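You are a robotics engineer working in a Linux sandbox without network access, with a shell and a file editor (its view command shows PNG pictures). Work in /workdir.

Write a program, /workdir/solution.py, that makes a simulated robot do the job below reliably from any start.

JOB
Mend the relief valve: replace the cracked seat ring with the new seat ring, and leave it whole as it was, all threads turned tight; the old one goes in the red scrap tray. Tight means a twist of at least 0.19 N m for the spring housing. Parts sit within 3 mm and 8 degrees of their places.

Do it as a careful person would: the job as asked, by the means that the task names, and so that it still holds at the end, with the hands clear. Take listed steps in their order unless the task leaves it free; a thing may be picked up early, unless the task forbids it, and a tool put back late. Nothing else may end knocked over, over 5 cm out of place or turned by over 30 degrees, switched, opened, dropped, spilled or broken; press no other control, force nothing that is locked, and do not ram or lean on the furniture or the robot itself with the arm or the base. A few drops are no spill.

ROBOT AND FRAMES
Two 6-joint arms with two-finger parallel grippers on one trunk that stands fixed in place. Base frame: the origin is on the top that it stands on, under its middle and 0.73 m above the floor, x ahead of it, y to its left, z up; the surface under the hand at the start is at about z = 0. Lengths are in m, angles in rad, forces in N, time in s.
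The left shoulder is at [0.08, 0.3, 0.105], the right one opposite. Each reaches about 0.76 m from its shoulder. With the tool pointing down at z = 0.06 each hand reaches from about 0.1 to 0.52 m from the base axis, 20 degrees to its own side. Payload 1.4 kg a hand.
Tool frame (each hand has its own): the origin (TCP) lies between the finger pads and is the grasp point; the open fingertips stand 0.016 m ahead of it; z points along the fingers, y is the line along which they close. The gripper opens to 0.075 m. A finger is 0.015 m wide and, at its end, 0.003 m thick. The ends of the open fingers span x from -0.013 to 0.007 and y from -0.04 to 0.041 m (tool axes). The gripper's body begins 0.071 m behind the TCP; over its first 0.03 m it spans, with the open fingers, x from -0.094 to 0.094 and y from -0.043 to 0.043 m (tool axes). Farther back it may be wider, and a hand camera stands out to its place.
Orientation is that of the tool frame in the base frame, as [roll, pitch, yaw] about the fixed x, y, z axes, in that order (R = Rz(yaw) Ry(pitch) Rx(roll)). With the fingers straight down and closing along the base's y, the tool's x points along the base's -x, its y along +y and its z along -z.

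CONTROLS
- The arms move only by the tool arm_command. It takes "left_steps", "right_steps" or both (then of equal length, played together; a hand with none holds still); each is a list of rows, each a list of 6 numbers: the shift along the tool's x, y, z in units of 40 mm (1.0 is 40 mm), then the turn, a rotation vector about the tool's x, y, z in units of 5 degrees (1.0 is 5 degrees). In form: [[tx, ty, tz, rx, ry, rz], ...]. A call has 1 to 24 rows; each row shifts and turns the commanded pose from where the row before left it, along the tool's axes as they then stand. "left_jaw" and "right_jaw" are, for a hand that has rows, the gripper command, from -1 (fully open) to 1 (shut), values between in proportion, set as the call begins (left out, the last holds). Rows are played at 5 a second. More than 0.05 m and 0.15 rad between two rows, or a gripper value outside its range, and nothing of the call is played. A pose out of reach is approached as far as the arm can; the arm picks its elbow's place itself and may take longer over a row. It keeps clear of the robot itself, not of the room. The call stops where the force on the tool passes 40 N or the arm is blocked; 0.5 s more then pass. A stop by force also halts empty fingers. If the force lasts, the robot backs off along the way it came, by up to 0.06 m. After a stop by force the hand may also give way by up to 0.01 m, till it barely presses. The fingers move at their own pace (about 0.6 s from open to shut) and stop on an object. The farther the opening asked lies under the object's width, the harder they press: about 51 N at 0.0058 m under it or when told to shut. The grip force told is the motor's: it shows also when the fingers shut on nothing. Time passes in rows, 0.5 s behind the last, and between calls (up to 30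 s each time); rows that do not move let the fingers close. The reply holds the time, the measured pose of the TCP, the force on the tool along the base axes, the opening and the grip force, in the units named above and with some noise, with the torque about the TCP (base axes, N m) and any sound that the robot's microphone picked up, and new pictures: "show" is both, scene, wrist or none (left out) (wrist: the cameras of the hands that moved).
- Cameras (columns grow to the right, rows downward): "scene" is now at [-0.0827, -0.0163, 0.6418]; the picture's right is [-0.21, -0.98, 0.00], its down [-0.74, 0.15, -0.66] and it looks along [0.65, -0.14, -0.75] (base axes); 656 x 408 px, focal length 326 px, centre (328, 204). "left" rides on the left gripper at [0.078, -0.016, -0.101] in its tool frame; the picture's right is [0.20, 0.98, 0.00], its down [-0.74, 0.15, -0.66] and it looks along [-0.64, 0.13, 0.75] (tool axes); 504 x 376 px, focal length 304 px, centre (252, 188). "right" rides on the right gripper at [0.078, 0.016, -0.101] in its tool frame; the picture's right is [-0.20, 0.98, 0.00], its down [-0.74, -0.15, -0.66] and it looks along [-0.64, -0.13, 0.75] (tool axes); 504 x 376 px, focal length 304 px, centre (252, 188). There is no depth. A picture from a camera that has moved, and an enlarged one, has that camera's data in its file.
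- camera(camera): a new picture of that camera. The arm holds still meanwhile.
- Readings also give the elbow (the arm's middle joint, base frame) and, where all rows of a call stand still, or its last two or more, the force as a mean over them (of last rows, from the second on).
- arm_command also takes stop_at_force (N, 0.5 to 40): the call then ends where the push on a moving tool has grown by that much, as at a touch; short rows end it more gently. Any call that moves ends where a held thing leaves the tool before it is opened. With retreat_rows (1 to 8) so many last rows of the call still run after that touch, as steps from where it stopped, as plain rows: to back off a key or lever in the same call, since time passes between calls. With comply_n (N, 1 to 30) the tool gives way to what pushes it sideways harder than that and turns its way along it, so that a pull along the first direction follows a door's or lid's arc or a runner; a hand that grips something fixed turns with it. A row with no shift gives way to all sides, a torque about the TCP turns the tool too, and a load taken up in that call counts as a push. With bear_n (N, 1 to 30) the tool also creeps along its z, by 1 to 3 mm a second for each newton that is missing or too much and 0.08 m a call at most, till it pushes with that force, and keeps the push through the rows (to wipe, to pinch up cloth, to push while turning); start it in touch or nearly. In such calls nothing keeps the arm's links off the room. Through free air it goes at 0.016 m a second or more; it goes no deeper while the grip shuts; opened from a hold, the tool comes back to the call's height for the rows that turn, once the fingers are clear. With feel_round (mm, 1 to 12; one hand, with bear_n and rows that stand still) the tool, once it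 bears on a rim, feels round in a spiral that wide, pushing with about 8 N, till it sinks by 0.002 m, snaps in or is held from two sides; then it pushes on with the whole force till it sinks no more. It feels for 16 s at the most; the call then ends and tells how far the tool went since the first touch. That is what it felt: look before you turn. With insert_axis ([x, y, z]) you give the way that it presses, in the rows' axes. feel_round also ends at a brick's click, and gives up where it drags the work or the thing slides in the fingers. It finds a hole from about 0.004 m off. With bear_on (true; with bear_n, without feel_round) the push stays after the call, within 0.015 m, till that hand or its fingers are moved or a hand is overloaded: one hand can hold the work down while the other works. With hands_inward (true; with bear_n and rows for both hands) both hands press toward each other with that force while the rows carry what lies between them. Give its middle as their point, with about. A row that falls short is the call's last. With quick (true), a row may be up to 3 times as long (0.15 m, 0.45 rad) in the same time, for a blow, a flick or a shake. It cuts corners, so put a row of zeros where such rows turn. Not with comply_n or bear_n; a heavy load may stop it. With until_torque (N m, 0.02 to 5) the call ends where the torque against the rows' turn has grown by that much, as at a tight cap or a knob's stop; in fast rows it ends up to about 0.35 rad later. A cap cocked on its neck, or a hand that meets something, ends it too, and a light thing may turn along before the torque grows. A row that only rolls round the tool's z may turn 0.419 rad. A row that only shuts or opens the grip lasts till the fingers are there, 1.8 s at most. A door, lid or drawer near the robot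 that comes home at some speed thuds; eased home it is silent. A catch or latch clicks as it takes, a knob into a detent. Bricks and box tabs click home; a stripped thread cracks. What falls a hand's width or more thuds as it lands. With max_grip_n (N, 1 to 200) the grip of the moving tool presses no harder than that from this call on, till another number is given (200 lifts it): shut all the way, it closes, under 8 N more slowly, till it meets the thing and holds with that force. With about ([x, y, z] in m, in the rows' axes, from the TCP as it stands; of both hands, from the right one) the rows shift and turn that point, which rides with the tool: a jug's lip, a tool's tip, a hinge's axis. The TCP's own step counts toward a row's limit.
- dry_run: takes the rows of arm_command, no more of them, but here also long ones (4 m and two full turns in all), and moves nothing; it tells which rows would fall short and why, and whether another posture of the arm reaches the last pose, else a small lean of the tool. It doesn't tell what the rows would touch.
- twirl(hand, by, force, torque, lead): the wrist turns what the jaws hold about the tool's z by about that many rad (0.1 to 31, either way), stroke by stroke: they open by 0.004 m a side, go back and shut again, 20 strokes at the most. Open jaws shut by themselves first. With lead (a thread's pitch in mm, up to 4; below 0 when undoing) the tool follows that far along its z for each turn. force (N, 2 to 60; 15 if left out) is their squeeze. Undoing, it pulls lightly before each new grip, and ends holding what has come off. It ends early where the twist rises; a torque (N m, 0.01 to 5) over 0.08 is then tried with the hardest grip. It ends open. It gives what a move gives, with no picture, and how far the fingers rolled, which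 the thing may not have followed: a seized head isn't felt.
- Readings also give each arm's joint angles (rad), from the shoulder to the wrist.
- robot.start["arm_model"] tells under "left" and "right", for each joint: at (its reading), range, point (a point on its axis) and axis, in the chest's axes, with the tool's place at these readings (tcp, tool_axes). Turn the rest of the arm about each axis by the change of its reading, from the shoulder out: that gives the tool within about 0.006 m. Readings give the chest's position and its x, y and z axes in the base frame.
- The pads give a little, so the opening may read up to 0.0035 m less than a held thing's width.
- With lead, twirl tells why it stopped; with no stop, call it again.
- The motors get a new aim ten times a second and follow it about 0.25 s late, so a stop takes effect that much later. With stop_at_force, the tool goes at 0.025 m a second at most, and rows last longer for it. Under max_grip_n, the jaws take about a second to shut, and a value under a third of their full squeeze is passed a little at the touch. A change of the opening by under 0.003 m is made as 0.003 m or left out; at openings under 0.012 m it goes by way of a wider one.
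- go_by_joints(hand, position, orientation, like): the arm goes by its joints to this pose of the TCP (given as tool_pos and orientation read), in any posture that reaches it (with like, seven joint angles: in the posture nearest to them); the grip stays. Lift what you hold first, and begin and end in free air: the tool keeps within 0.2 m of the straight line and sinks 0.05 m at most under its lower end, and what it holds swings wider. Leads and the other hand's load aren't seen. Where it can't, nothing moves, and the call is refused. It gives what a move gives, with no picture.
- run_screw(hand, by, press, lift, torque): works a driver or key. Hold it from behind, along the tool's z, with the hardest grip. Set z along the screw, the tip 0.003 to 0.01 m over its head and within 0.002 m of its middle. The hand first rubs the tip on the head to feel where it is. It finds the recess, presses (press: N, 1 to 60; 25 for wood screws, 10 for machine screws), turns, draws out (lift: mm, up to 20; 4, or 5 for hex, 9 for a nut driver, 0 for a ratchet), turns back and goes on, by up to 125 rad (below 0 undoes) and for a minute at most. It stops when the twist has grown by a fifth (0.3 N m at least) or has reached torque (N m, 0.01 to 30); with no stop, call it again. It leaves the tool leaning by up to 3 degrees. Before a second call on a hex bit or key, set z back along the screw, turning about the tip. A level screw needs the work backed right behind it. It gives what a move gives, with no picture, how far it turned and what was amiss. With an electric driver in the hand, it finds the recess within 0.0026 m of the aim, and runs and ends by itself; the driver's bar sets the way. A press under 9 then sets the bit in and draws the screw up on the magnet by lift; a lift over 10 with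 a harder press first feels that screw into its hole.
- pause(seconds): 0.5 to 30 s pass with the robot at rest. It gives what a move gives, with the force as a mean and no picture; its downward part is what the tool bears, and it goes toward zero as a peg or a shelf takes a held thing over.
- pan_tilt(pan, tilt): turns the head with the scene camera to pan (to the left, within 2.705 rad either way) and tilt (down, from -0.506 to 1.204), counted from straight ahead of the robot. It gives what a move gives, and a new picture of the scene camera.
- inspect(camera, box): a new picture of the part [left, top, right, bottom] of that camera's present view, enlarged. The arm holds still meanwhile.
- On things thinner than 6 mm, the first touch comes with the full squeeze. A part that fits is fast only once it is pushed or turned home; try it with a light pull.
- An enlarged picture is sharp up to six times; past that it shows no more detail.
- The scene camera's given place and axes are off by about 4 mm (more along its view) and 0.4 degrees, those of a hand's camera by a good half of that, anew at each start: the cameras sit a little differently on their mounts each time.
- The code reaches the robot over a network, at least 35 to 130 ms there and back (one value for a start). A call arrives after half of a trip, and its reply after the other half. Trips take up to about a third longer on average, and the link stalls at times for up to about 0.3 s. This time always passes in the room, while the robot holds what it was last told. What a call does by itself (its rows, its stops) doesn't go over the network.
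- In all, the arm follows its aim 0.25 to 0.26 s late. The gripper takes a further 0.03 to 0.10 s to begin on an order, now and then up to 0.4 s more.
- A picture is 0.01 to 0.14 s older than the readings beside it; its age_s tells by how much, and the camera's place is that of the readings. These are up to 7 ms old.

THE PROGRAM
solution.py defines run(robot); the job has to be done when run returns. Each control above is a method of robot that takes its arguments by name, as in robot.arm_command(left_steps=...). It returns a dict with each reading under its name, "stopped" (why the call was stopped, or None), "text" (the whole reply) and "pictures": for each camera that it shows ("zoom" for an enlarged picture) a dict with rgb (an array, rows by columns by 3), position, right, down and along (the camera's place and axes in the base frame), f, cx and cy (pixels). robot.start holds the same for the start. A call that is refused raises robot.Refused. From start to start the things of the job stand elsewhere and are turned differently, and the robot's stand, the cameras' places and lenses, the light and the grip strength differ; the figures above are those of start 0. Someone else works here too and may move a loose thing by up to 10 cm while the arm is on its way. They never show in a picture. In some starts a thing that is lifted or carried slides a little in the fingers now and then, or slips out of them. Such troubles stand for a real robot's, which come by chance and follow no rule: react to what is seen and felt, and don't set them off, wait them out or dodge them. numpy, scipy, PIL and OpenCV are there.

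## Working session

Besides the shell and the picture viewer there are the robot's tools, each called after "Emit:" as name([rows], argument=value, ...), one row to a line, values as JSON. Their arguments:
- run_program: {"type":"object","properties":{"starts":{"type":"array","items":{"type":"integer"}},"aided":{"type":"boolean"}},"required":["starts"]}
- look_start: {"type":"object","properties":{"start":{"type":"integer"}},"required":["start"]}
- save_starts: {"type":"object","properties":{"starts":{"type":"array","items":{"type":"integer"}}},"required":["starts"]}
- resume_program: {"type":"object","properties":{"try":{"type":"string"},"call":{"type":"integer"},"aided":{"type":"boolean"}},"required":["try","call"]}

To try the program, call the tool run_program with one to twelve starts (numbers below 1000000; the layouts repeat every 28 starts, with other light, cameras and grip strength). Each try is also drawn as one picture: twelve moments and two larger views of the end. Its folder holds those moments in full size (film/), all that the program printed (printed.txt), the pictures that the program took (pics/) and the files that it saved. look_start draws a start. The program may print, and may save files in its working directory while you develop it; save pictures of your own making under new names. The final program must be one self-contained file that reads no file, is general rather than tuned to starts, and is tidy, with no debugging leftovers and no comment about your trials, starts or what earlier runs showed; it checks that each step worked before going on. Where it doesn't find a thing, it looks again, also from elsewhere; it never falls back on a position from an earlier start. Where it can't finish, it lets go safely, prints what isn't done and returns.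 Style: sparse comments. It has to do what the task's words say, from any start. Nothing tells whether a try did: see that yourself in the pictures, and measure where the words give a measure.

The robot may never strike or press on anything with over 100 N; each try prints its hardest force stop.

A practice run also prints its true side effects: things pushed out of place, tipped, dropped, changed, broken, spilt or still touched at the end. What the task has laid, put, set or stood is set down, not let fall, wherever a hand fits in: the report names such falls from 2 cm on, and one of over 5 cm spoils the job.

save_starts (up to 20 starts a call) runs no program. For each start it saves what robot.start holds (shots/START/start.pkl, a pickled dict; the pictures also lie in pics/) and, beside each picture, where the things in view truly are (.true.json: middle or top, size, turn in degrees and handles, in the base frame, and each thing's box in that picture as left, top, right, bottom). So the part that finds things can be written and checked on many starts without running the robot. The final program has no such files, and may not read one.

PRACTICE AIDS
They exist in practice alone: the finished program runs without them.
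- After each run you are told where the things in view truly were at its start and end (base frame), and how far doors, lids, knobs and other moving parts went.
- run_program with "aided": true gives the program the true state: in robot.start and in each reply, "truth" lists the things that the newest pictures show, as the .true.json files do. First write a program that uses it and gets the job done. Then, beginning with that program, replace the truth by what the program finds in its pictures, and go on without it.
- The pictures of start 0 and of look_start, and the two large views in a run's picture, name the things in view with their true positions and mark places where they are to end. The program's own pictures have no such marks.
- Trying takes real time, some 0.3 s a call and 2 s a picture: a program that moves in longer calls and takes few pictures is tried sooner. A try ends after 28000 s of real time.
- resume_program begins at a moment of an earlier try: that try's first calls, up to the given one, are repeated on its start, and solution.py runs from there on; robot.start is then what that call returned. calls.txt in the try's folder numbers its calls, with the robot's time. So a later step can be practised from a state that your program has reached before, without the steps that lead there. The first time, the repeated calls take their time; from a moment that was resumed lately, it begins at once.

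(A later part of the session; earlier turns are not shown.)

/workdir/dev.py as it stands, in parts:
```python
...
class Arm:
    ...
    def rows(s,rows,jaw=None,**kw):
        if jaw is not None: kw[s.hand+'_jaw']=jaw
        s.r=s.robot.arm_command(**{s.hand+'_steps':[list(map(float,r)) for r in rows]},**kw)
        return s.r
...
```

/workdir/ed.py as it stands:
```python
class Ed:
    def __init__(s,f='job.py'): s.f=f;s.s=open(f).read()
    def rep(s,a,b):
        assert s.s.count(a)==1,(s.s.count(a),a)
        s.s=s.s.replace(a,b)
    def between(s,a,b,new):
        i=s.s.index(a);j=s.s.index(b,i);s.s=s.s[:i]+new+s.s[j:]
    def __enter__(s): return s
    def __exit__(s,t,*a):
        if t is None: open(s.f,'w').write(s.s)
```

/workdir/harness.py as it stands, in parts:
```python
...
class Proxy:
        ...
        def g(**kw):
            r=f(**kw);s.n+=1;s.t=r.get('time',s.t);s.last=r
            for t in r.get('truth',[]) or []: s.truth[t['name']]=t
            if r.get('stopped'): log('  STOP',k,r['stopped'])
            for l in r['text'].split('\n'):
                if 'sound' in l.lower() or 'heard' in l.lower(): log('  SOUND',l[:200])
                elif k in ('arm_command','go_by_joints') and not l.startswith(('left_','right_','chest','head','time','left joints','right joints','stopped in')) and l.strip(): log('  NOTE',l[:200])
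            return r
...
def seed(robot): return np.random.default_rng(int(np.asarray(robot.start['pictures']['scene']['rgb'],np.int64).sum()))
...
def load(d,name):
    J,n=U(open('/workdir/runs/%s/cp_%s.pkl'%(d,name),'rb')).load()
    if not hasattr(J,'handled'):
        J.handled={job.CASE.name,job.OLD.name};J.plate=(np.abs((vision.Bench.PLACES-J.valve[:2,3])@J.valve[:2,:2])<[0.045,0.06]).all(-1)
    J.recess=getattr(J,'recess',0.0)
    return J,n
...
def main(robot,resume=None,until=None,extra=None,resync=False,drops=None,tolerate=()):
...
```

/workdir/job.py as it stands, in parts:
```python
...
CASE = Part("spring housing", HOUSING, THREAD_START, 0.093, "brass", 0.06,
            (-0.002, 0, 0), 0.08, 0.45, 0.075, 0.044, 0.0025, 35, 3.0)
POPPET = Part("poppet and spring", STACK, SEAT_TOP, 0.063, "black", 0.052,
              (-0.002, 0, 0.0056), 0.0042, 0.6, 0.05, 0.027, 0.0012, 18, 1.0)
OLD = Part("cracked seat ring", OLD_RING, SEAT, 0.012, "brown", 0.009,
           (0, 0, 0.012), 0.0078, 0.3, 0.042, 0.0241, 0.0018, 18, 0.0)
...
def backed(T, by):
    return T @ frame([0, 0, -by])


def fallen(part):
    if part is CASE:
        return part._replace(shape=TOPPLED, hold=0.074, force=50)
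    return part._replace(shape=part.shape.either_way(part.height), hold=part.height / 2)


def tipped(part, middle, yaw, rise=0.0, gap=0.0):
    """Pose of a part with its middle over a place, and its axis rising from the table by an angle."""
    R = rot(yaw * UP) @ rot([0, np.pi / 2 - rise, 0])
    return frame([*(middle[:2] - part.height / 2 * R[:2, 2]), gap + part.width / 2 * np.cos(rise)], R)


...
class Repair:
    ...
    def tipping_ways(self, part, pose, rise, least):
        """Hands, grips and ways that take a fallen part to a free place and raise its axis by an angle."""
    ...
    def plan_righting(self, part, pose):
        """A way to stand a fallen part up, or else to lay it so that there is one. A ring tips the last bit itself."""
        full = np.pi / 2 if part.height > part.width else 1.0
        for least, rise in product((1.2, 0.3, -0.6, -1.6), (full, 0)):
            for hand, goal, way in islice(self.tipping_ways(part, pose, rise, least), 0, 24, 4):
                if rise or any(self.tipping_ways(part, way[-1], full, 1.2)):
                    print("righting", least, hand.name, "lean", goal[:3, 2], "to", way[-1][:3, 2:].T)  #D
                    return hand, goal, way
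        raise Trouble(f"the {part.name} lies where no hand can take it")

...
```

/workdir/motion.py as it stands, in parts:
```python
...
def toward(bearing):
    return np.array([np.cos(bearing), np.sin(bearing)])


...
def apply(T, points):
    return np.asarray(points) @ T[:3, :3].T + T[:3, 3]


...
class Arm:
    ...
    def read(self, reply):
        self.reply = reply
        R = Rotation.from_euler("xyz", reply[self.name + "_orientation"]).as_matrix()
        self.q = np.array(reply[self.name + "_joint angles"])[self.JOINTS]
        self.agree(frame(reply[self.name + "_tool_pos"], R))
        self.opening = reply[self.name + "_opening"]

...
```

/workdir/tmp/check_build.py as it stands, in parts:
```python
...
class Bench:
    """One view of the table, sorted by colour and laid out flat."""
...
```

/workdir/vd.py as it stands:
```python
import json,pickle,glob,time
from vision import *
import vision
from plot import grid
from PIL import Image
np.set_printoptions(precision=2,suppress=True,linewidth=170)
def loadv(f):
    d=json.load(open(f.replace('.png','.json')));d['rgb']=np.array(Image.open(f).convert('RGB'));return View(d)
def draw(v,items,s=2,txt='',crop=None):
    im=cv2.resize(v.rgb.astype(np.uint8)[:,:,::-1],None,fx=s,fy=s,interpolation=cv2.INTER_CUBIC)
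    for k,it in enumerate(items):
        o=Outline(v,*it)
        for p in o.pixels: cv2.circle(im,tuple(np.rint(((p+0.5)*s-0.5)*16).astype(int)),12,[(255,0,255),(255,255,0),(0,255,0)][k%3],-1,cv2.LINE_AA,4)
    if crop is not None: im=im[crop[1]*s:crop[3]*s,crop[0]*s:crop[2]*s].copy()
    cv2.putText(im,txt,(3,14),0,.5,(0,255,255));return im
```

```bash
cd /workdir && cat > t_right2.py <<'EOF'
import harness,job,numpy as np,sys
from job import *
new=job.hand_spheres
def old(hand, T, opening):
    finger = np.array([[0, 1.5, 11, 4], [-3, 4, 0, 8], [-9, 8, -22, 16], [-12, 13, -50, 26]]) / 1000
    finger[:, 1] += opening / 2
    body = np.array([[0, 0, -105, 43], [-60, 0, -105, 36], [0, 0, -170, 45]]) / 1000
    spheres = np.vstack([finger * [1, -1, 1, 1], finger, body, [*hand.camera[:3, 3], 0.025]])
    return apply(T, spheres[:, :3]), spheres[:, 3]
last=[None]
job.print=lambda *a: last.__setitem__(0,a[1]) if a[0]=='righting' else None
d=sys.argv[1];J,_=harness.load(d,'prepare');J.fitted=[OLD,POPPET];g=np.random.default_rng(1);n=0;rows=[]
while n<14:
    c=np.r_[J.valve[:2,3]+g.uniform(0.09,0.22)*toward(g.uniform(1.2,5.1)),0]
    cell=((c[:2]-Bench.CORNER)/Bench.CELL).astype(int)
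    if J.gaps[0][0][cell[0],cell[1]]<0.04: continue
    n+=1;pose=tipped(CASE,c,g.uniform(0,6.28));res=[]
    for f in (old,new):
        job.hand_spheres=f
        try: hand,goal,way=J.plan_righting(fallen(CASE),pose);res.append('%s%+.1f%s'%(hand.name[0],last[0],'U' if way[-1][2,2]>0.5 else 'L'))
        except Trouble: res.append('none')
    rows.append('/'.join(res))
print(d,' '.join(rows))
EOF
(timeout 560 python t_right2.py 070_start3026 & timeout 560 python t_right2.py 070_start27 & timeout 560 python t_right2.py 070_start3022 & wait)
```

```text
070_start3022 r-1.6L/none r+1.2L/r+0.3L r+1.2L/none l+1.2U/l+0.3U l-1.6U/none r+0.3L/none r+1.2L/r-0.6L r+1.2L/r+1.2L r+0.3L/r+0.3L r+0.3L/r+1.2L r-1.6L/r-1.6L r+1.2U/r+1.2U r-0.6L/r-0.6L r+0.3L/r+0.3L
070_start27 l+1.2L/none l+1.2L/l-0.6L l+0.3L/l+1.2L none/none l-0.6U/l-0.6U l+1.2L/none l+1.2L/l+0.3L l-0.6L/l-0.6L l+0.3L/l-1.6L l-1.6L/none l-1.6L/l-1.6L l+1.2L/l+1.2L l-1.6L/none l+1.2L/none
070_start3026 r+1.2L/r+1.2L r+1.2L/r-0.6U r+1.2L/none none/none r+1.2L/r+0.3L l+1.2L/none r+1.2L/none r-0.6L/none r-1.6L/none r+0.3U/r+0.3U r-0.6L/none r+0.3L/none l+0.3L/none r+1.2L/r+0.3L
```

```bash
cd /workdir && cat > t_right3.py <<'EOF'
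import harness,job,numpy as np,sys,collections
from job import *
exec(open('t_right2.py').read().split("last=")[0].split("new=job.hand_spheres")[1]);new=job.hand_spheres
job.print=lambda *a:None
N=['f']*8+['body','bump','c-','c-','c+','c+','neck','wrist','w4','cam']
d=sys.argv[1];J,_=harness.load(d,'prepare');J.fitted=[OLD,POPPET];g=np.random.default_rng(1);n=0
def worst(hand,T):
    centres,radii=new(hand,T,0.075)
    cells=np.clip((centres[:,:2]-Bench.CORNER)/Bench.CELL,0,np.array(J.plate.shape)-1).astype(int)
    cols=[('layer%d'%i,gap[cells[:,0],cells[:,1]],top) for i,(gap,top) in enumerate(J.gaps)]
    for nm,at,r,top in [('own' if o is hand else 'otherbase',o.base,0.075,0.3) for o in J.hands]+[('foot',(0,0),0.05,0.15),('post',(-0.1,0),0.05,0.6),('valve',J.valve[:2,3],0.024,J.valve_top)]:
        cols.append((nm,np.maximum(norm(centres[:,:2]-at,axis=1)-r,0),top))
    out=[]
    for nm,gap,top in cols:
        v=np.hypot(gap,np.maximum(centres[:,2]-top,0))-radii;out.append((v.min(),nm,N[v.argmin()]))
    v=(centres[:,2]-radii)[8:];out.append((v.min(),'table',N[8+v.argmin()]))
    o=J.hands[hand is J.hands[0]];b,s=new(o,o.pose,0.075);v=(norm(centres[:,None]-b,axis=-1)-s-radii[:,None]).min(1)-0.03;out.append((v.min(),'otherhand',N[v.argmin()]))
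    return min(out)
while n<10:
    c=np.r_[J.valve[:2,3]+g.uniform(0.09,0.22)*toward(g.uniform(1.2,5.1)),0]
    cell=((c[:2]-Bench.CORNER)/Bench.CELL).astype(int)
    if J.gaps[0][0][cell[0],cell[1]]<0.04: continue
    n+=1;pose=tipped(CASE,c,g.uniform(0,6.28));job.hand_spheres=old
    try: hand,goal,way=J.plan_righting(fallen(CASE),pose)
    except Trouble: continue
    a=min(worst(hand,T) for T in (goal,backed(goal,0.035),backed(goal,0.07)));b=min(worst(hand,T) for T in way@inv(pose)@goal)
    print(d[9:],c[:2].round(2),'grasp %.0f %s %s'%(a[0]*1e3,*a[1:]),'| way %.0f %s %s'%(b[0]*1e3,*b[1:]))
EOF
(timeout 560 python t_right3.py 070_start3026 >tmp/a1 & timeout 560 python t_right3.py 070_start27 >tmp/a2 & timeout 560 python t_right3.py 070_start3022 >tmp/a3 & wait); cat tmp/a1 tmp/a2 tmp/a3
```

```text
3026 [0.21 0.02] grasp 11 valve f | way 21 layer2 c+
3026 [0.21 0.08] grasp 2 layer2 c+ | way -3 layer2 c+
3026 [0.21 0.01] grasp 10 layer2 f | way 11 foot c+
3026 [ 0.2  -0.18] grasp 6 own c+ | way -6 foot wrist
3026 [ 0.12 -0.03] grasp -9 otherhand wrist | way -12 otherhand wrist
3026 [ 0.25 -0.17] grasp 21 layer2 f | way 5 foot c-
3026 [0.18 0.01] grasp -2 layer2 f | way -6 foot c+
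3026 [0.23 0.12] grasp -12 layer2 f | way 7 layer2 f
3026 [ 0.18 -0.02] grasp 3 layer2 f | way 6 layer2 c-
27 [0.36 0.02] grasp -3 layer3 c+ | way -3 layer3 c+
27 [0.19 0.15] grasp 27 valve c+ | way -4 foot wrist
27 [0.15 0.15] grasp 10 own c+ | way 10 own c+
27 [0.23 0.21] grasp -3 layer2 c- | way -11 layer2 c+
27 [0.21 0.18] grasp -2 own c+ | way -9 foot c+
27 [0.2  0.01] grasp 16 layer2 f | way 4 foot c+
27 [0.12 0.16] grasp -3 layer2 f | way -2 own f
27 [0.24 0.16] grasp -9 own c+ | way 5 own c+
27 [0.25 0.12] grasp -12 layer2 f | way 6 valve f
3022 [ 0.35 -0.13] grasp -13 valve c+ | way -8 valve c-
3022 [ 0.19 -0.05] grasp 27 foot c+ | way 16 foot c+
3022 [ 0.15 -0.05] grasp 4 foot c- | way 3 foot c-
3022 [0.19 0.11] grasp -3 layer2 c+ | way 6 layer2 c-
3022 [0.23 0.01] grasp -25 layer2 c+ | way -13 otherhand wrist
3022 [ 0.26 -0.13] grasp 4 layer0 f | way 12 layer2 f
3022 [ 0.2  -0.19] grasp -0 own c+ | way -0 own c+
3022 [ 0.12 -0.04] grasp 14 foot c+ | way 2 valve c-
3022 [ 0.25 -0.18] grasp 4 layer2 f | way 22 own c+
3022 [ 0.18 -0.  ] grasp 18 valve c- | way 0 valve c-
```

```bash
cd /workdir && python - <<'EOF'
from ed import Ed
with Ed('job.py') as e:
    e.rep("any(self.tipping_ways(part, way[-1], full, 1.2))","any(self.tipping_ways(part, way[-1], full, max(least, -0.6)))")
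EOF
sed -i 's/for f in (old,new):/for f in (new,):/' t_right2.py; time (timeout 560 python t_right2.py 070_start3026 & timeout 560 python t_right2.py 070_start27 & timeout 560 python t_right2.py 070_start3022 & wait)
```

```text
070_start3022 r-1.6L r+0.3L r+0.3L l+0.3U r-1.6L r+0.3L r-0.6L r+1.2L r+0.3L r+1.2L r-1.6L r+1.2U r-0.6L r+0.3L
070_start27 l+0.3L l+0.3L l+1.2L none l-0.6U l-0.6L l+0.3L l-0.6L l-1.6L l-1.6L l-1.6L l+1.2L l-1.6L l-0.6L
070_start3026 r+1.2L r-0.6U r-0.6L r-0.6L r+0.3L r+0.3L r+0.3L r-0.6L r-1.6L r+0.3U r-0.6L r-0.6L none r+0.3L
real	0m27.375s
user	0m45.954s
sys	0m0.116s
```

```bash
cd /workdir && cat > solution.py <<'EOF'
import sys; sys.path.insert(0,'/workdir')
import harness
def run(robot):
    g=harness.seed(robot);a=g.uniform(0.08,0.13)
    harness.main(robot,until='remove_housing',drops=[['remove_housing','spring housing',lambda d,z:d>a]])
EOF
```

```text
(no output)
```

Emit:
run_program(starts=[3500,3501,3502,3503,3504,3505,3506,3507])

```text
start 3500: the program ran to its end; ended at 304 s after 181 calls; force stops 0; side effects: none; picture: runs/071_start3500/film.png
truly, at the start (base frame, m): spring housing middle [0.33, -0.02, 0.097], turned -90.0 degrees; scrap top [0.259, -0.209, 0.004], turned -99.0 degrees; small parts board middle [0.34, 0.2, 0.015], turned -90.0 degrees; red scrap tray middle [0.259, -0.209, 0.018], turned -99.0 degrees; hex key set middle [0.54, 0.4, 0.014], turned -80.0 degrees; spring clamp middle [0.369, 0.5, 0.012], turned -20.0 degrees; ear defenders middle [0.42, -0.51, 0.041], turned -78.0 degrees; relief valve leaflet middle [0.572, -0.092, 0.133], turned -87.0 degrees
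truly, at the end (base frame, m): new seat ring middle [0.425, -0.037, 0.006], turned -135.0 degrees; valve poppet middle [0.41, -0.003, 0.011], turned -74.0 degrees; valve spring middle [0.42, 0.007, 0.011], turned -47.0 degrees; spring button middle [0.436, 0.071, 0.009], turned 114.0 degrees; spring housing middle [0.192, 0.01, 0.047], turned -126.0 degrees; cracked seat ring middle [0.33, -0.02, 0.068], turned -90.0 degrees; scrap top [0.259, -0.209, 0.004], turned -99.0 degrees; small parts board middle [0.34, 0.2, 0.015], turned -90.0 degrees; ear defenders middle [0.42, -0.51, 0.041], turned -78.0 degrees; red scrap tray middle [0.259, -0.209, 0.018], turned -99.0 degrees; spring clamp middle [0.369, 0.5, 0.012], turned -20.0 degrees; hex key set middle [0.54, 0.4, 0.014], turned -80.0 degrees; relief valve leaflet middle [0.572, -0.092, 0.133], turned -87.0 degrees

start 3501: the program ran to its end; ended at 268 s after 141 calls; force stops 0; side effects: none; picture: runs/071_start3501/film.png
truly, at the start (base frame, m): new seat ring middle [0.235, 0.106, 0.006], turned 126.0 degrees; spring housing middle [0.33, 0.18, 0.097], turned -90.0 degrees; scrap top [0.329, -0.14, 0.004], turned -97.0 degrees; ear defenders middle [0.42, -0.31, 0.041], turned -78.0 degrees; small parts board middle [0.34, 0.4, 0.015], turned -90.0 degrees; red scrap tray middle [0.329, -0.14, 0.018], turned -97.0 degrees; relief valve leaflet middle [0.56, 0.105, 0.133], turned -101.0 degrees; hex key set middle [0.54, 0.6, 0.014], turned -80.0 degrees; spring clamp middle [0.369, 0.7, 0.012], turned -20.0 degrees
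truly, at the end (base frame, m): new seat ring middle [0.235, 0.106, 0.006], turned 126.0 degrees; valve poppet middle [0.312, 0.256, 0.018], turned 131.0 degrees; valve spring middle [0.31, 0.266, 0.014], turned 85.0 degrees; spring button middle [0.281, 0.285, 0.009], turned -70.0 degrees; spring housing middle [0.336, 0.018, 0.047], turned -127.0 degrees; cracked seat ring middle [0.33, 0.18, 0.068], turned -90.0 degrees; scrap top [0.329, -0.14, 0.004], turned -97.0 degrees; ear defenders middle [0.42, -0.31, 0.041], turned -78.0 degrees; small parts board middle [0.34, 0.4, 0.015], turned -90.0 degrees; red scrap tray middle [0.329, -0.14, 0.018], turned -97.0 degrees; spring clamp middle [0.369, 0.7, 0.012], turned -20.0 degrees; hex key set middle [0.54, 0.6, 0.014], turned -80.0 degrees; relief valve leaflet middle [0.56, 0.105, 0.133], turned -101.0 degrees

start 3502: the program ran to its end; ended at 343 s after 205 calls; force stops 0; side effects: none; picture: runs/071_start3502/film.png
truly, at the start (base frame, m): new seat ring middle [0.237, -0.038, 0.006], turned -57.0 degrees; spring housing middle [0.33, -0.02, 0.097], turned -90.0 degrees; scrap top [0.356, -0.222, 0.004], turned -104.0 degrees; red scrap tray middle [0.356, -0.222, 0.018], turned -104.0 degrees; small parts board middle [0.34, 0.2, 0.015], turned -90.0 degrees; hex key set middle [0.54, 0.4, 0.014], turned -80.0 degrees; spring clamp middle [0.369, 0.5, 0.012], turned -20.0 degrees; ear defenders middle [0.42, -0.51, 0.041], turned -78.0 degrees; relief valve leaflet middle [0.592, -0.131, 0.133], turned -91.0 degrees
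truly, at the end (base frame, m): new seat ring middle [0.262, -0.195, 0.006], turned -67.0 degrees; valve poppet middle [0.387, -0.033, 0.017], turned -97.0 degrees; spring plate middle [0.373, -0.032, 0.024], turned -100.0 degrees; valve spring middle [0.395, -0.034, 0.017], turned -99.0 degrees; spring button middle [0.474, -0.059, 0.011], turned -103.0 degrees; spring housing middle [0.159, 0.058, 0.047], turned -25.0 degrees; cracked seat ring middle [0.33, -0.02, 0.068], turned -90.0 degrees; scrap top [0.356, -0.222, 0.004], turned -104.0 degrees; small parts board middle [0.34, 0.2, 0.015], turned -90.0 degrees; red scrap tray middle [0.356, -0.222, 0.018], turned -104.0 degrees; ear defenders middle [0.42, -0.51, 0.041], turned -78.0 degrees; spring clamp middle [0.369, 0.5, 0.012], turned -20.0 degrees; hex key set middle [0.54, 0.4, 0.014], turned -80.0 degrees; relief valve leaflet middle [0.592, -0.131, 0.133], turned -91.0 degrees
motion.Trouble: the right arm cannot reach where it has to go

start 3503: the program ran to its end; ended at 370 s after 244 calls; force stops 0; side effects: none; picture: runs/071_start3503/film.png
truly, at the start (base frame, m): new seat ring middle [0.262, 0.027, 0.006], turned 68.0 degrees; spring housing middle [0.33, 0.18, 0.097], turned -90.0 degrees; scrap top [0.372, -0.132, 0.004], turned -67.0 degrees; ear defenders middle [0.42, -0.31, 0.041], turned -78.0 degrees; small parts board middle [0.34, 0.4, 0.015], turned -90.0 degrees; red scrap tray middle [0.372, -0.132, 0.018], turned -67.0 degrees; relief valve leaflet middle [0.604, 0.085, 0.133], turned -85.0 degrees; hex key set middle [0.54, 0.6, 0.014], turned -80.0 degrees; spring clamp middle [0.369, 0.7, 0.012], turned -20.0 degrees
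truly, at the end (base frame, m): new seat ring middle [0.262, 0.027, 0.006], turned 68.0 degrees; valve poppet middle [0.329, 0.18, 0.101], turned -90.0 degrees; spring plate middle [0.329, 0.18, 0.086], turned -90.0 degrees; valve spring middle [0.328, 0.18, 0.105], turned -91.0 degrees; spring button middle [0.329, 0.18, 0.13], turned -73.0 degrees; spring housing middle [0.145, 0.034, 0.047], turned -41.0 degrees; scrap top [0.372, -0.132, 0.004], turned -67.0 degrees; ear defenders middle [0.42, -0.31, 0.041], turned -78.0 degrees; small parts board middle [0.34, 0.4, 0.015], turned -90.0 degrees; red scrap tray middle [0.372, -0.132, 0.018], turned -67.0 degrees; spring clamp middle [0.369, 0.7, 0.012], turned -20.0 degrees; hex key set middle [0.54, 0.6, 0.014], turned -80.0 degrees

start 3504: the program ran to its end; ended at 319 s after 185 calls; force stops 0; side effects: none; picture: runs/071_start3504/film.png
truly, at the start (base frame, m): new seat ring middle [0.229, 0.007, 0.006], turned -173.0 degrees; spring housing middle [0.33, -0.02, 0.097], turned -90.0 degrees; scrap top [0.288, -0.186, 0.004], turned 7.0 degrees; small parts board middle [0.34, 0.2, 0.015], turned -90.0 degrees; red scrap tray middle [0.288, -0.186, 0.018], turned 7.0 degrees; hex key set middle [0.54, 0.4, 0.014], turned -80.0 degrees; spring clamp middle [0.369, 0.5, 0.012], turned -20.0 degrees; ear defenders middle [0.42, -0.51, 0.041], turned -78.0 degrees; relief valve leaflet middle [0.612, -0.145, 0.133], turned -94.0 degrees; air silencer middle [0.35, 0.705, 0.044], turned -90.0 degrees; wheel valve middle [0.261, 0.713, 0.045], turned -98.0 degrees
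truly, at the end (base frame, m): new seat ring middle [0.098, 0.021, 0.006], turned -148.0 degrees; valve poppet middle [0.33, -0.02, 0.101], turned -90.0 degrees; spring plate middle [0.33, -0.02, 0.086], turned -90.0 degrees; valve spring middle [0.33, -0.02, 0.105], turned -90.0 degrees; spring button middle [0.33, -0.02, 0.128], turned -90.0 degrees; spring housing middle [0.158, -0.088, 0.021], turned 118.0 degrees; cracked seat ring middle [0.33, -0.02, 0.068], turned -90.0 degrees; scrap top [0.288, -0.186, 0.004], turned 7.0 degrees; small parts board middle [0.34, 0.2, 0.015], turned -90.0 degrees; spring clamp middle [0.369, 0.5, 0.012], turned -20.0 degrees; hex key set middle [0.54, 0.4, 0.014], turned -80.0 degrees; red scrap tray middle [0.288, -0.186, 0.018], turned 7.0 degrees
motion.Trouble: the right arm cannot reach where it has to go

start 3505: the program ran to its end; ended at 448 s after 331 calls; force stops 0; side effects: none; picture: runs/071_start3505/film.png
truly, at the start (base frame, m): new seat ring middle [0.251, -0.111, 0.006], turned 75.0 degrees; spring housing middle [0.33, -0.02, 0.097], turned -90.0 degrees; scrap top [0.317, -0.221, 0.004], turned -87.0 degrees; small parts board middle [0.34, 0.2, 0.015], turned -90.0 degrees; red scrap tray middle [0.317, -0.221, 0.018], turned -87.0 degrees; hex key set middle [0.54, 0.4, 0.014], turned -80.0 degrees; spring clamp middle [0.369, 0.5, 0.012], turned -20.0 degrees; ear defenders middle [0.42, -0.51, 0.041], turned -78.0 degrees; relief valve leaflet middle [0.549, 0.003, 0.133], turned -89.0 degrees; air silencer middle [0.35, 0.705, 0.044], turned -90.0 degrees; wheel valve middle [0.261, 0.713, 0.045], turned -98.0 degrees
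truly, at the end (base frame, m): new seat ring middle [0.251, -0.111, 0.006], turned 75.0 degrees; valve spring middle [0.398, -0.036, 0.013], turned -105.0 degrees; spring button middle [0.432, -0.052, 0.009], turned -77.0 degrees; spring housing middle [0.186, -0.012, 0.047], turned 103.0 degrees; cracked seat ring middle [0.33, -0.02, 0.068], turned -89.0 degrees; scrap top [0.317, -0.221, 0.004], turned -87.0 degrees; small parts board middle [0.34, 0.2, 0.015], turned -90.0 degrees; red scrap tray middle [0.317, -0.221, 0.018], turned -87.0 degrees; ear defenders middle [0.42, -0.51, 0.041], turned -78.0 degrees; spring clamp middle [0.369, 0.5, 0.012], turned -20.0 degrees; hex key set middle [0.54, 0.4, 0.014], turned -80.0 degrees; relief valve leaflet middle [0.549, 0.003, 0.133], turned -89.0 degrees

start 3506: the program ran to its end; ended at 310 s after 188 calls; force stops 0; side effects: none; picture: runs/071_start3506/film.png
truly, at the start (base frame, m): new seat ring middle [0.227, 0.238, 0.006], turned -133.0 degrees; spring housing middle [0.33, 0.18, 0.097], turned -90.0 degrees; scrap top [0.343, -0.117, 0.004], turned -64.0 degrees; ear defenders middle [0.42, -0.31, 0.041], turned -78.0 degrees; small parts board middle [0.34, 0.4, 0.015], turned -90.0 degrees; red scrap tray middle [0.343, -0.117, 0.018], turned -64.0 degrees; relief valve leaflet middle [0.592, 0.071, 0.133], turned -99.0 degrees; hex key set middle [0.54, 0.6, 0.014], turned -80.0 degrees; spring clamp middle [0.369, 0.7, 0.012], turned -20.0 degrees
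truly, at the end (base frame, m): new seat ring middle [0.227, 0.238, 0.006], turned -133.0 degrees; valve spring middle [0.345, 0.26, 0.015], turned 103.0 degrees; spring button middle [0.348, 0.289, 0.013], turned -162.0 degrees; spring housing middle [0.364, 0.042, 0.047], turned -45.0 degrees; cracked seat ring middle [0.336, 0.222, 0.029], turned 34.0 degrees; scrap top [0.343, -0.117, 0.004], turned -64.0 degrees; ear defenders middle [0.42, -0.31, 0.041], turned -78.0 degrees; small parts board middle [0.34, 0.4, 0.015], turned -90.0 degrees; red scrap tray middle [0.343, -0.117, 0.018], turned -64.0 degrees; spring clamp middle [0.369, 0.7, 0.012], turned -20.0 degrees; hex key set middle [0.54, 0.6, 0.014], turned -80.0 degrees; relief valve leaflet middle [0.592, 0.071, 0.133], turned -99.0 degrees

start 3507: the program ran to its end; ended at 467 s after 344 calls; force stops 0; side effects: none; picture: runs/071_start3507/film.png
truly, at the start (base frame, m): new seat ring middle [0.325, -0.016, 0.006], turned 150.0 degrees; spring housing middle [0.33, 0.18, 0.097], turned -90.0 degrees; scrap top [0.283, -0.127, 0.004], turned -95.0 degrees; ear defenders middle [0.42, -0.31, 0.041], turned -78.0 degrees; small parts board middle [0.34, 0.4, 0.015], turned -90.0 degrees; red scrap tray middle [0.283, -0.127, 0.018], turned -95.0 degrees; relief valve leaflet middle [0.581, 0.047, 0.133], turned -80.0 degrees; hex key set middle [0.54, 0.6, 0.014], turned -80.0 degrees; spring clamp middle [0.369, 0.7, 0.012], turned -20.0 degrees
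truly, at the end (base frame, m): new seat ring middle [0.325, -0.016, 0.006], turned 150.0 degrees; spring plate middle [0.33, 0.181, 0.086], turned -82.0 degrees; valve spring middle [0.331, 0.181, 0.105], turned -82.0 degrees; spring button middle [0.33, 0.181, 0.128], turned -56.0 degrees; spring housing middle [0.185, 0.046, 0.047], turned 2.0 degrees; scrap top [0.283, -0.127, 0.004], turned -95.0 degrees; ear defenders middle [0.42, -0.31, 0.041], turned -78.0 degrees; small parts board middle [0.34, 0.4, 0.015], turned -90.0 degrees; red scrap tray middle [0.283, -0.127, 0.018], turned -95.0 degrees; spring clamp middle [0.369, 0.7, 0.012], turned -20.0 degrees; hex key set middle [0.54, 0.6, 0.014], turned -80.0 degrees; relief valve leaflet middle [0.581, 0.047, 0.133], turned -80.0 degrees
```

```bash
cd /workdir && cp old/solution_063.py solution.py; for d in runs/071_start*; do echo "-- $d"; grep "NOTE\|SOUND\|STOP\|DROP\|righting\|Trouble\|slipped\|Error\| end" $d/log.txt | cut -c1-190; done
```

```text
-- runs/071_start3500
[90 205] DROP ['remove_housing', 'spring housing'] at [211.13  10.11 163.41]
[91 206]   SOUND heard: thud
[93 211] the spring housing slipped out of the fingers
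[108 223] righting 0.3 right lean [ 0.42  0.43 -0.8 ] to [[ 0.    0.    1.  ]
[167 287]   SOUND heard: thud
[181 304] end
-- runs/071_start3501
[99 216] DROP ['remove_housing', 'spring housing'] at [369.75  96.04 163.7 ]
[100 217]   SOUND heard: thud
[102 221] the spring housing slipped out of the fingers
[126 249]   SOUND heard: thud
[141 268] end
-- runs/071_start3502
[81 201]   STOP arm_command stopped in row 2 (right hand): the held thing left the tool; the commanded pose is now the measured one
[82 201]   STOP arm_command stopped in row 1 (right hand): the held thing left the tool; the commanded pose is now the measured one
[82 201] the spring housing slipped out of the fingers
[105 228] DROP ['remove_housing', 'spring housing'] at [249.7   31.65 159.7 ]
[106 229]   SOUND heard: thud
[108 234] the spring housing slipped out of the fingers
[123 247] righting 0.3 right lean [ 0.22  0.41 -0.89] to [[ 0.    0.    1.  ]
[187 321]   SOUND heard: thud
    raise Trouble(f"the {self.name} arm cannot reach where it has to go")
motion.Trouble: the right arm cannot reach where it has to go
[205 343] end
-- runs/071_start3503
[98 210] DROP ['remove_housing', 'spring housing'] at [381.64  81.75 165.16]
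[99 212]   SOUND heard: thud
[101 216] the spring housing slipped out of the fingers
[116 230] righting 1.2 left lean [ 0.1   0.2  -0.98] to [[-0.7  -0.71  0.  ]
[167 277] righting 1.2 left lean [ 0.32  0.32 -0.89] to [[ 0.    0.    1.  ]
[244 370] end
-- runs/071_start3504
[82 209] DROP ['remove_housing', 'spring housing'] at [256.86  43.45 165.39]
[83 210]   SOUND heard: thud
[85 215] the spring housing slipped out of the fingers
[100 229] righting 1.2 left lean [ 0.   -0.02 -1.  ] to [[-0.91 -0.41  0.  ]
[151 278] righting 0.3 right lean [ 0.55  0.24 -0.8 ] to [[ 0.    0.    1.  ]
[156 293]   NOTE right hand out of reach, approached as far as the arm can: row 2 (row 2: the arm would meet the robot's body; short by 0.008 m and 0.0 rad)
[158 294]   NOTE right hand out of reach, approached as far as the arm can: row 5 (row 5: the arm would meet the robot's body; short by 0.008 m and 0.0 rad)
[160 296]   NOTE right hand out of reach, approached as far as the arm can: row 1 (row 1: the arm would meet the robot's body; short by 0.003 m and 0.087 rad)
[161 296]   NOTE right hand out of reach, approached as far as the arm can: row 1 (row 1: the arm would meet the robot's body; short by 0.011 m and 0.14 rad)
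[162 297]   NOTE right hand out of reach, approached as far as the arm can: row 1 (row 1: the arm would meet the robot's body; short by 0.012 m and 0.122 rad)
[163 298]   NOTE right hand out of reach, approached as far as the arm can: row 1 (row 1: the arm would meet the robot's body; short by 0.012 m and 0.122 rad)
[164 299]   NOTE right hand out of reach, approached as far as the arm can: row 1 (row 1: the arm would meet the robot's body; short by 0.014 m and 0.122 rad)
[165 299]   NOTE right hand out of reach, approached as far as the arm can: row 1 (row 1: the arm would meet the robot's body; short by 0.015 m and 0.122 rad)
[166 300]   NOTE right hand out of reach, approached as far as the arm can: row 1 (row 1: the arm would meet the robot's body; short by 0.017 m and 0.122 rad)
[167 301]   NOTE right hand out of reach, approached as far as the arm can: row 1 (row 1: the arm would meet the robot's body; short by 0.02 m and 0.122 rad)
[168 302]   NOTE right hand out of reach, approached as far as the arm can: row 1 (row 1: the arm would meet the robot's body; short by 0.02 m and 0.122 rad)
[170 304]   NOTE right hand out of reach, approached as far as the arm can: row 6 (row 6: joint 1 at its end (1 is at the shoulder); short by 0.004 m and 0.017 rad)
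[171 305]   NOTE right hand out of reach, approached as far as the arm can: row 1 (row 1: joint 1 at its end (1 is at the shoulder); short by 0.022 m and 0.122 rad)
[172 306]   NOTE right hand out of reach, approached as far as the arm can: row 1 (row 1: joint 1 at its end (1 is at the shoulder); short by 0.026 m and 0.122 rad)
[173 307]   NOTE right hand out of reach, approached as far as the arm can: row 1 (row 1: joint 1 at its end (1 is at the shoulder); short by 0.019 m and 0.087 rad)
[174 308]   NOTE right hand out of reach, approached as far as the arm can: row 1 (row 1: joint 1 at its end (1 is at the shoulder); short by 0.023 m and 0.122 rad)
    raise Trouble(f"the {self.name} arm cannot reach where it has to go")
motion.Trouble: the right arm cannot reach where it has to go
[185 319] end
-- runs/071_start3505
[91 214] DROP ['remove_housing', 'spring housing'] at [210.99  -9.18 162.17]
[92 216]   NOTE right hand out of reach, approached as far as the arm can: row 1 (row 1: the arm can't take that pose from this posture; short by 0.0 m and 0.052 rad)
[92 216]   SOUND heard: thud
[94 220] the spring housing slipped out of the fingers
[109 233] righting 0.3 right lean [-0.02 -0.05 -1.  ] to [[ 0.46 -0.89  0.  ]
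[158 278] righting 1.2 right lean [ 0.01 -0.02 -1.  ] to [[ 0.46 -0.89  0.  ]
[207 322] righting 1.2 right lean [-0.1   0.2  -0.98] to [[ 0.46 -0.89  0.  ]
[257 367] righting 1.2 right lean [-0.21  0.41 -0.89] to [[ 0.    0.    1.  ]
[316 429]   SOUND heard: thud
[331 448] end
-- runs/071_start3506
[96 208] DROP ['remove_housing', 'spring housing'] at [358.75  62.38 163.26]
[97 209]   SOUND heard: thud
[99 214] the spring housing slipped out of the fingers
[114 227] righting 1.2 left lean [ 0.52  0.32 -0.79] to [[ 0.    0.    1.  ]
[173 292]   SOUND heard: thud
[188 310] end
-- runs/071_start3507
[100 216] DROP ['remove_housing', 'spring housing'] at [264.8   91.59 163.11]
[101 218]   SOUND heard: thud
[103 222] the spring housing slipped out of the fingers
[118 236] righting 0.3 left lean [-0.34  0.16 -0.93] to [[ 0.21  0.98  0.  ]
[167 283] righting 1.2 left lean [ 0.    0.02 -1.  ] to [[ 0.5   0.87  0.  ]
[219 332] righting 1.2 left lean [ 0.01  0.02 -1.  ] to [[ 0.49  0.87  0.  ]
[270 380] righting 1.2 left lean [-0.23 -0.4  -0.88] to [[0.  0.  1. ]
[344 467] end
```

```bash
cd /workdir && grep -v "fit0\|fit1\|held \[\|stroke" runs/065_start3024/log.txt | sed -n 6,60p | cut -c1-170; echo ------; grep -v "fit0\|fit1\|stroke" runs/071_start3502/log.txt | sed -n 7,34p | cut -c1-170; echo -----;  awk -F'[][ ]' '$2>=148 && $2<=185' runs/071_start3504/log.txt | grep -v NOTE| cut -c1-170; python - <<'EOF'
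import pickle,numpy as np
np.set_printoptions(precision=0,suppress=True,linewidth=170)
M=pickle.load(open('runs/071_start3504/mot.pkl','rb'))
for m in M:
    if 150<=m['n']<=176:
        print(m['n'],m['h'][0],{None:'J',True:'F',False:'i'}[m['free']],'p',m['pose'][:3,3]*1e3,'z',m['pose'][:3,2]*100,'x',m['pose'][:3,0]*100,'q',m['q']*100,'aim-q',(m['aims'][0]-m['q'])*1e3)
EOF
```

```text
[23 26] choose [ 0.33 -0.02  0.  ] swing 0.00 lean 0.35 merit 3.0
[25 28] choose [ 0.33 -0.02  0.  ] swing 0.00 lean 0.45 merit 3.0
[25 28] == remove_housing
[83 201] lift risen 11.9 slid [-0.23 -0.01 -0.27  0.53 -6.37 -0.21] op 44.7
[87 206] choose [ 0.19 -0.02  0.  ] swing 0.00 lean 0.44 merit 3.0
[87 206] choose [0.18 0.02 0.  ] swing 0.00 lean 0.44 merit 3.0
[87 206] choose [ 0.16 -0.05  0.  ] swing 0.00 lean 0.44 merit 3.0
[87 206] choose [ 0.15 -0.01  0.  ] swing 0.20 lean 0.44 merit 3.0
[87 206] choose [ 0.41 -0.14  0.  ] swing 0.00 lean 0.44 merit 3.0
[87 206] choose [0.16 0.06 0.  ] swing 0.00 lean 0.44 merit 3.0
[89 208]   STOP arm_command stopped in row 1 (right hand): the held thing left the tool; the commanded pose is now the measured one
[90 210] the spring housing slipped out of the fingers
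[105 223] righting 1.2 right lean [ 0.49 -0.32 -0.81] to [[0.   0.   1.  ]
 [0.19 0.   0.  ]]
[118 240] lift risen 7.1 slid [-0.13 -0.04  0.16  2.16 -2.46  0.26] op 43.2
[151 269] choose [0.19 0.   0.  ] swing 0.00 lean 0.45 merit 3.0
[164 284] lift risen 11.4 slid [ 0.21 -0.06  0.31 -1.12  4.74  0.9 ] op 44.0
[168 292] choose [ 0.17 -0.02  0.  ] swing 0.00 lean 0.44 merit 3.0
[168 292] choose [ 0.41 -0.14  0.  ] swing 0.00 lean 0.44 merit 3.0
[168 292] choose [0.14 0.01 0.  ] swing 0.80 lean 0.44 merit 3.0
[168 292] choose [ 0.13 -0.04  0.  ] swing 0.40 lean 0.44 merit 3.0
[168 292] choose [0.13 0.05 0.  ] swing 0.80 lean 0.44 merit 2.5
[168 292] choose [0.15 0.1  0.  ] swing 0.00 lean 0.44 merit 3.0
[180 308] == remove_poppet
[181 309] choose [ 0.33 -0.02  0.07] swing 0.00 lean 0.60 merit 3.0
[184 313] seated [-0.61  0.27 -1.72 -6.67  2.24 -0.05] False
[203 331] Traceback (most recent call last):
  File "/workdir/harness.py", line 106, in main
    try: getattr(J,st)()
         ~~~~~~~~~~~~~^^
  File "/workdir/job.py", line 850, in remove_poppet
    self.transfer(self.helper, POPPET, self.hold_poppet)
    ~~~~~~~~~~~~~^^^^^^^^^^^^^^^^^^^^^^^^^^^^^^^^^^^^^^^
  File "/workdir/job.py", line 543, in transfer
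    self.fetch(hand, part)
    ~~~~~~~~~~^^^^^^^^^^^^
  File "/workdir/job.py", line 513, in fetch
    if self.pick_up(hand, part, turn):
       ~~~~~~~~~~~~^^^^^^^^^^^^^^^^^^
  File "/workdir/job.py", line 409, in pick_up
    raise Trouble(f"the {part.name} cannot be found")
motion.Trouble: the poppet and spring cannot be found

[203 331] == give_up
[211 338] left offsets [ -0.72   0.84  -1.41 -22.33 -40.71 -50.7 ] shift [-1.81  1.01  0.24]
[211 338] right offsets [ 2.3   2.02 -4.8   0.78 45.26 -1.16] shift [-3.35  3.98  0.11]
[211 338] end
------
[22 26] choose [ 0.33 -0.02  0.  ] swing 0.00 lean 0.45 merit 3.0
[22 26] == remove_housing
[78 197] held [32.01  0.86 70.02] axis [-0.43 -0.01 -0.9 ] op 44.6
[80 198] held [32.03  1.01 70.02] axis [-0.43 -0.01 -0.9 ] op 44.6
[80 198] lift risen 13.1 slid [ 0.02  0.15  0.01 -2.73  0.18  0.45] op 44.6
[81 201]   STOP arm_command stopped in row 2 (right hand): the held thing left the tool; the commanded pose is now the measured one
[82 201]   STOP arm_command stopped in row 1 (right hand): the held thing left the tool; the commanded pose is now the measured one
[82 201] the spring housing slipped out of the fingers
[97 219] held [30.9   0.04 72.02] axis [-0.42  0.   -0.91] op 44.6
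[99 221] held [29.59 -0.01 72.62] axis [-0.41  0.   -0.91] op 44.6
[99 221] lift risen 7.8 slid [ -1.31  -0.05   0.6    0.77 -19.38  -0.92] op 44.6
[103 225] held [29.67  0.13 72.72] axis [-0.41 -0.   -0.91] op 44.6
[103 225] choose [0.16 0.06 0.  ] swing 0.00 lean 0.42 merit 3.0
[103 225] choose [0.13 0.02 0.  ] swing 0.80 lean 0.42 merit 2.4
[103 225] choose [0.15 0.1  0.  ] swing 0.00 lean 0.42 merit 3.0
[103 225] choose [0.12 0.07 0.  ] swing 0.20 lean 0.42 merit 1.8
[103 225] choose [0.11 0.11 0.  ] swing 0.40 lean 0.42 merit 3.0
[103 225] choose [ 0.12 -0.03  0.  ] swing 0.60 lean 0.42 merit 2.7
[105 228] DROP ['remove_housing', 'spring housing'] at [249.7   31.65 159.7 ]
[106 229]   SOUND heard: thud
[108 234] the spring housing slipped out of the fingers
[123 247] righting 0.3 right lean [ 0.22  0.41 -0.89] to [[ 0.    0.    1.  ]
 [ 0.12 -0.03  0.  ]]
[136 265] held [-65.73   0.72  37.4 ] axis [ 0.88 -0.01 -0.48] op 44.2
[138 267] held [-63.04   0.7   37.27] axis [ 0.86 -0.   -0.52] op 44.2
[138 267] lift risen 9.6 slid [ 2.68 -0.02 -0.13  2.42 38.16  4.05] op 44.2
[140 269] held [-63.08   0.4   37.29] axis [ 0.86  0.   -0.52] op 43.9
[142 270] held [-62.92   0.68  37.35] axis [ 0.86 -0.   -0.52] op 43.9
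-----
[148 273]   fit039 find sup 0.15 [-5.4 -1.2 -0.1  0.   0.   0. ]
[149 273]   fit040 find sup 0.87 [ -3.5   3.5  -2.5 -12.5  38.9 414.4]
[149 273]   fit041 find sup 0.88 [   2.6  -19.7   -2.4  -17.2   36.4 -108.9]
[151 278] righting 0.3 right lean [ 0.55  0.24 -0.8 ] to [[ 0.    0.    1.  ]
[155 292]   fit042 close_in sup 0.78 [  1.9   1.5   5.3  14.3 -31.2  12.4]
[157 293]   fit043 close_in sup 0.83 [ 1.  -0.8  0.6  1.4 -3.  -5.3]
[159 294]   fit044 close_in sup 0.80 [-0.1 -0.3 -0.2 -1.4  3.1 -0.8]
[176 311]   fit045 see_held sup 0.00 [ 0.   0.1  0.  -1.7  0.3 -0.6]
[176 311]   fit046 see_held sup 0.01 [ -0.2  -0.7   1.3 -47.7   4.4  -9.1]
[176 311] held [ 10.08   0.   111.81] axis [-0.23 -0.86 -0.46] op 0.0
[178 314] Traceback (most recent call last):
[178 314] == give_up
[185 319] left offsets [ 19.81   6.59  -2.8   10.65  36.33 -19.46] shift [-1.09 -2.07  0.36]
[185 319] right offsets [-18.07   3.29   6.65  36.08 -32.29  -5.39] shift [ 2.06 -2.84  0.55]
[185 319] end
150 r i p [ 357. -344.  166.] z [ 43.  -6. -90.] x [-89.  13. -44.] q [-12. -14. 181.  98. 161.   1.] aim-q [ 8.  0.  6. -5.  9.  7.]
153 r i p [  92. -118.  166.] z [ 55.  24. -80.] x [74. 32. 60.] q [ 221.  -40.  221.  143.  223. -131.] aim-q [ 4. -6.  6. 15.  7. -8.]
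154 r i p [  93. -120.   80.] z [ 55.  24. -80.] x [73. 33. 60.] q [ 221.  -33.  252.  106.  223. -131.] aim-q [ -2.  11.   5. -11.   1.  -5.]
156 r i p [  97. -120.   73.] z [ 55.  24. -80.] x [73. 33. 60.] q [ 219.  -32.  255.  102.  223. -133.] aim-q [-131.   25.  121. -251.   50. -175.]
158 r i p [  98. -120.   73.] z [ 55.  22. -81.] x [74. 33. 59.] q [ 218.  -32.  254.  102.  222. -134.] aim-q [-234.   73.  205. -467.   66. -307.]
160 r i p [  99. -120.   72.] z [ 56.  22. -80.] x [72. 34. 60.] q [ 219.  -30.  254.  103.  223. -134.] aim-q [ -3. 623.   2. -83. 284.   3.]
161 r i p [  99. -120.   72.] z [ 56.  22. -80.] x [72. 34. 60.] q [ 219.  -30.  254.  103.  223. -134.] aim-q [  -3.  886.    2. -107.  405.    4.]
162 r i p [  99. -120.   72.] z [ 56.  22. -80.] x [72. 34. 60.] q [ 219.  -30.  254.  103.  223. -134.] aim-q [  -3. 1140.    2. -135.  519.    4.]
163 r i p [  99. -120.   72.] z [ 56.  22. -80.] x [72. 34. 60.] q [ 219.  -30.  254.  103.  223. -134.] aim-q [  -3. 1393.    1. -162.  634.    4.]
164 r i p [  99. -120.   72.] z [ 56.  22. -80.] x [72. 34. 60.] q [ 219.  -30.  254.  103.  223. -134.] aim-q [ 108. 1709.  -64.   -4.  689.  198.]
165 r i p [  99. -120.   72.] z [ 56.  22. -80.] x [72. 34. 60.] q [ 219.  -30.  254.  103.  223. -134.] aim-q [ -76. 1904.  109. -560.  937. -225.]
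166 r i p [  99. -120.   72.] z [ 56.  22. -80.] x [72. 34. 60.] q [ 219.  -30.  254.  103.  223. -134.] aim-q [  141.  4464.  1329. -4704.   821.  -815.]
167 r i p [  99. -120.   72.] z [ 56.  22. -80.] x [72. 34. 60.] q [ 219.  -30.  254.  103.  223. -134.] aim-q [   38. -9982.  -399. 10241.   998. -2271.]
168 r i p [  99. -120.   72.] z [ 56.  22. -80.] x [72. 34. 60.] q [ 219.  -30.  254.  103.  223. -134.] aim-q [   211. -26254.    574.  32438.    677.   4349.]
169 r i p [  62. -106.   81.] z [ 62.  38. -69.] x [48. 51. 72.] q [ 243.  -18.  253.  105.  237. -134.] aim-q [  -423.   9618.     43. -27590.   1109. -20421.]
170 r i p [ -61. -134.   50.] z [ 27.  67. -69.] x [-4. 72. 69.] q [ 301.  -11.  261.   84.  239. -154.] aim-q [ 14711.   2583.   2421.   4452.   2891. -16263.]
171 r i p [ -62. -134.   50.] z [ 27.  67. -69.] x [-5. 72. 69.] q [ 301.  -11.  261.   83.  239. -155.] aim-q [  5205.  24596.    742. -21402.   1565.   5995.]
172 r i p [ -65. -133.   49.] z [ 25.  68. -69.] x [-6. 72. 69.] q [ 301.  -12.  261.   81.  239. -158.] aim-q [    1562. -3211018.   302683.   165959.    -1770. -2738238.]
173 r i p [ -74. -133.   48.] z [ 21.  68. -70.] x [-7. 72. 69.] q [ 301.  -13.  262.   76.  239. -163.] aim-q [1893. -533.  155. 6860. 2667. 3888.]
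174 r i p [ -74. -134.   48.] z [ 20.  67. -71.] x [-6. 73. 68.] q [ 301.  -15.  262.   76.  237. -164.] aim-q [ 2. 16.  0. -2. 15. 11.]
175 r i p [ -76. -134.   49.] z [ 19.  67. -71.] x [-7. 73. 68.] q [ 301.  -16.  262.   76.  237. -165.] aim-q [ 1. 26.  1. -2. 17. 21.]
```

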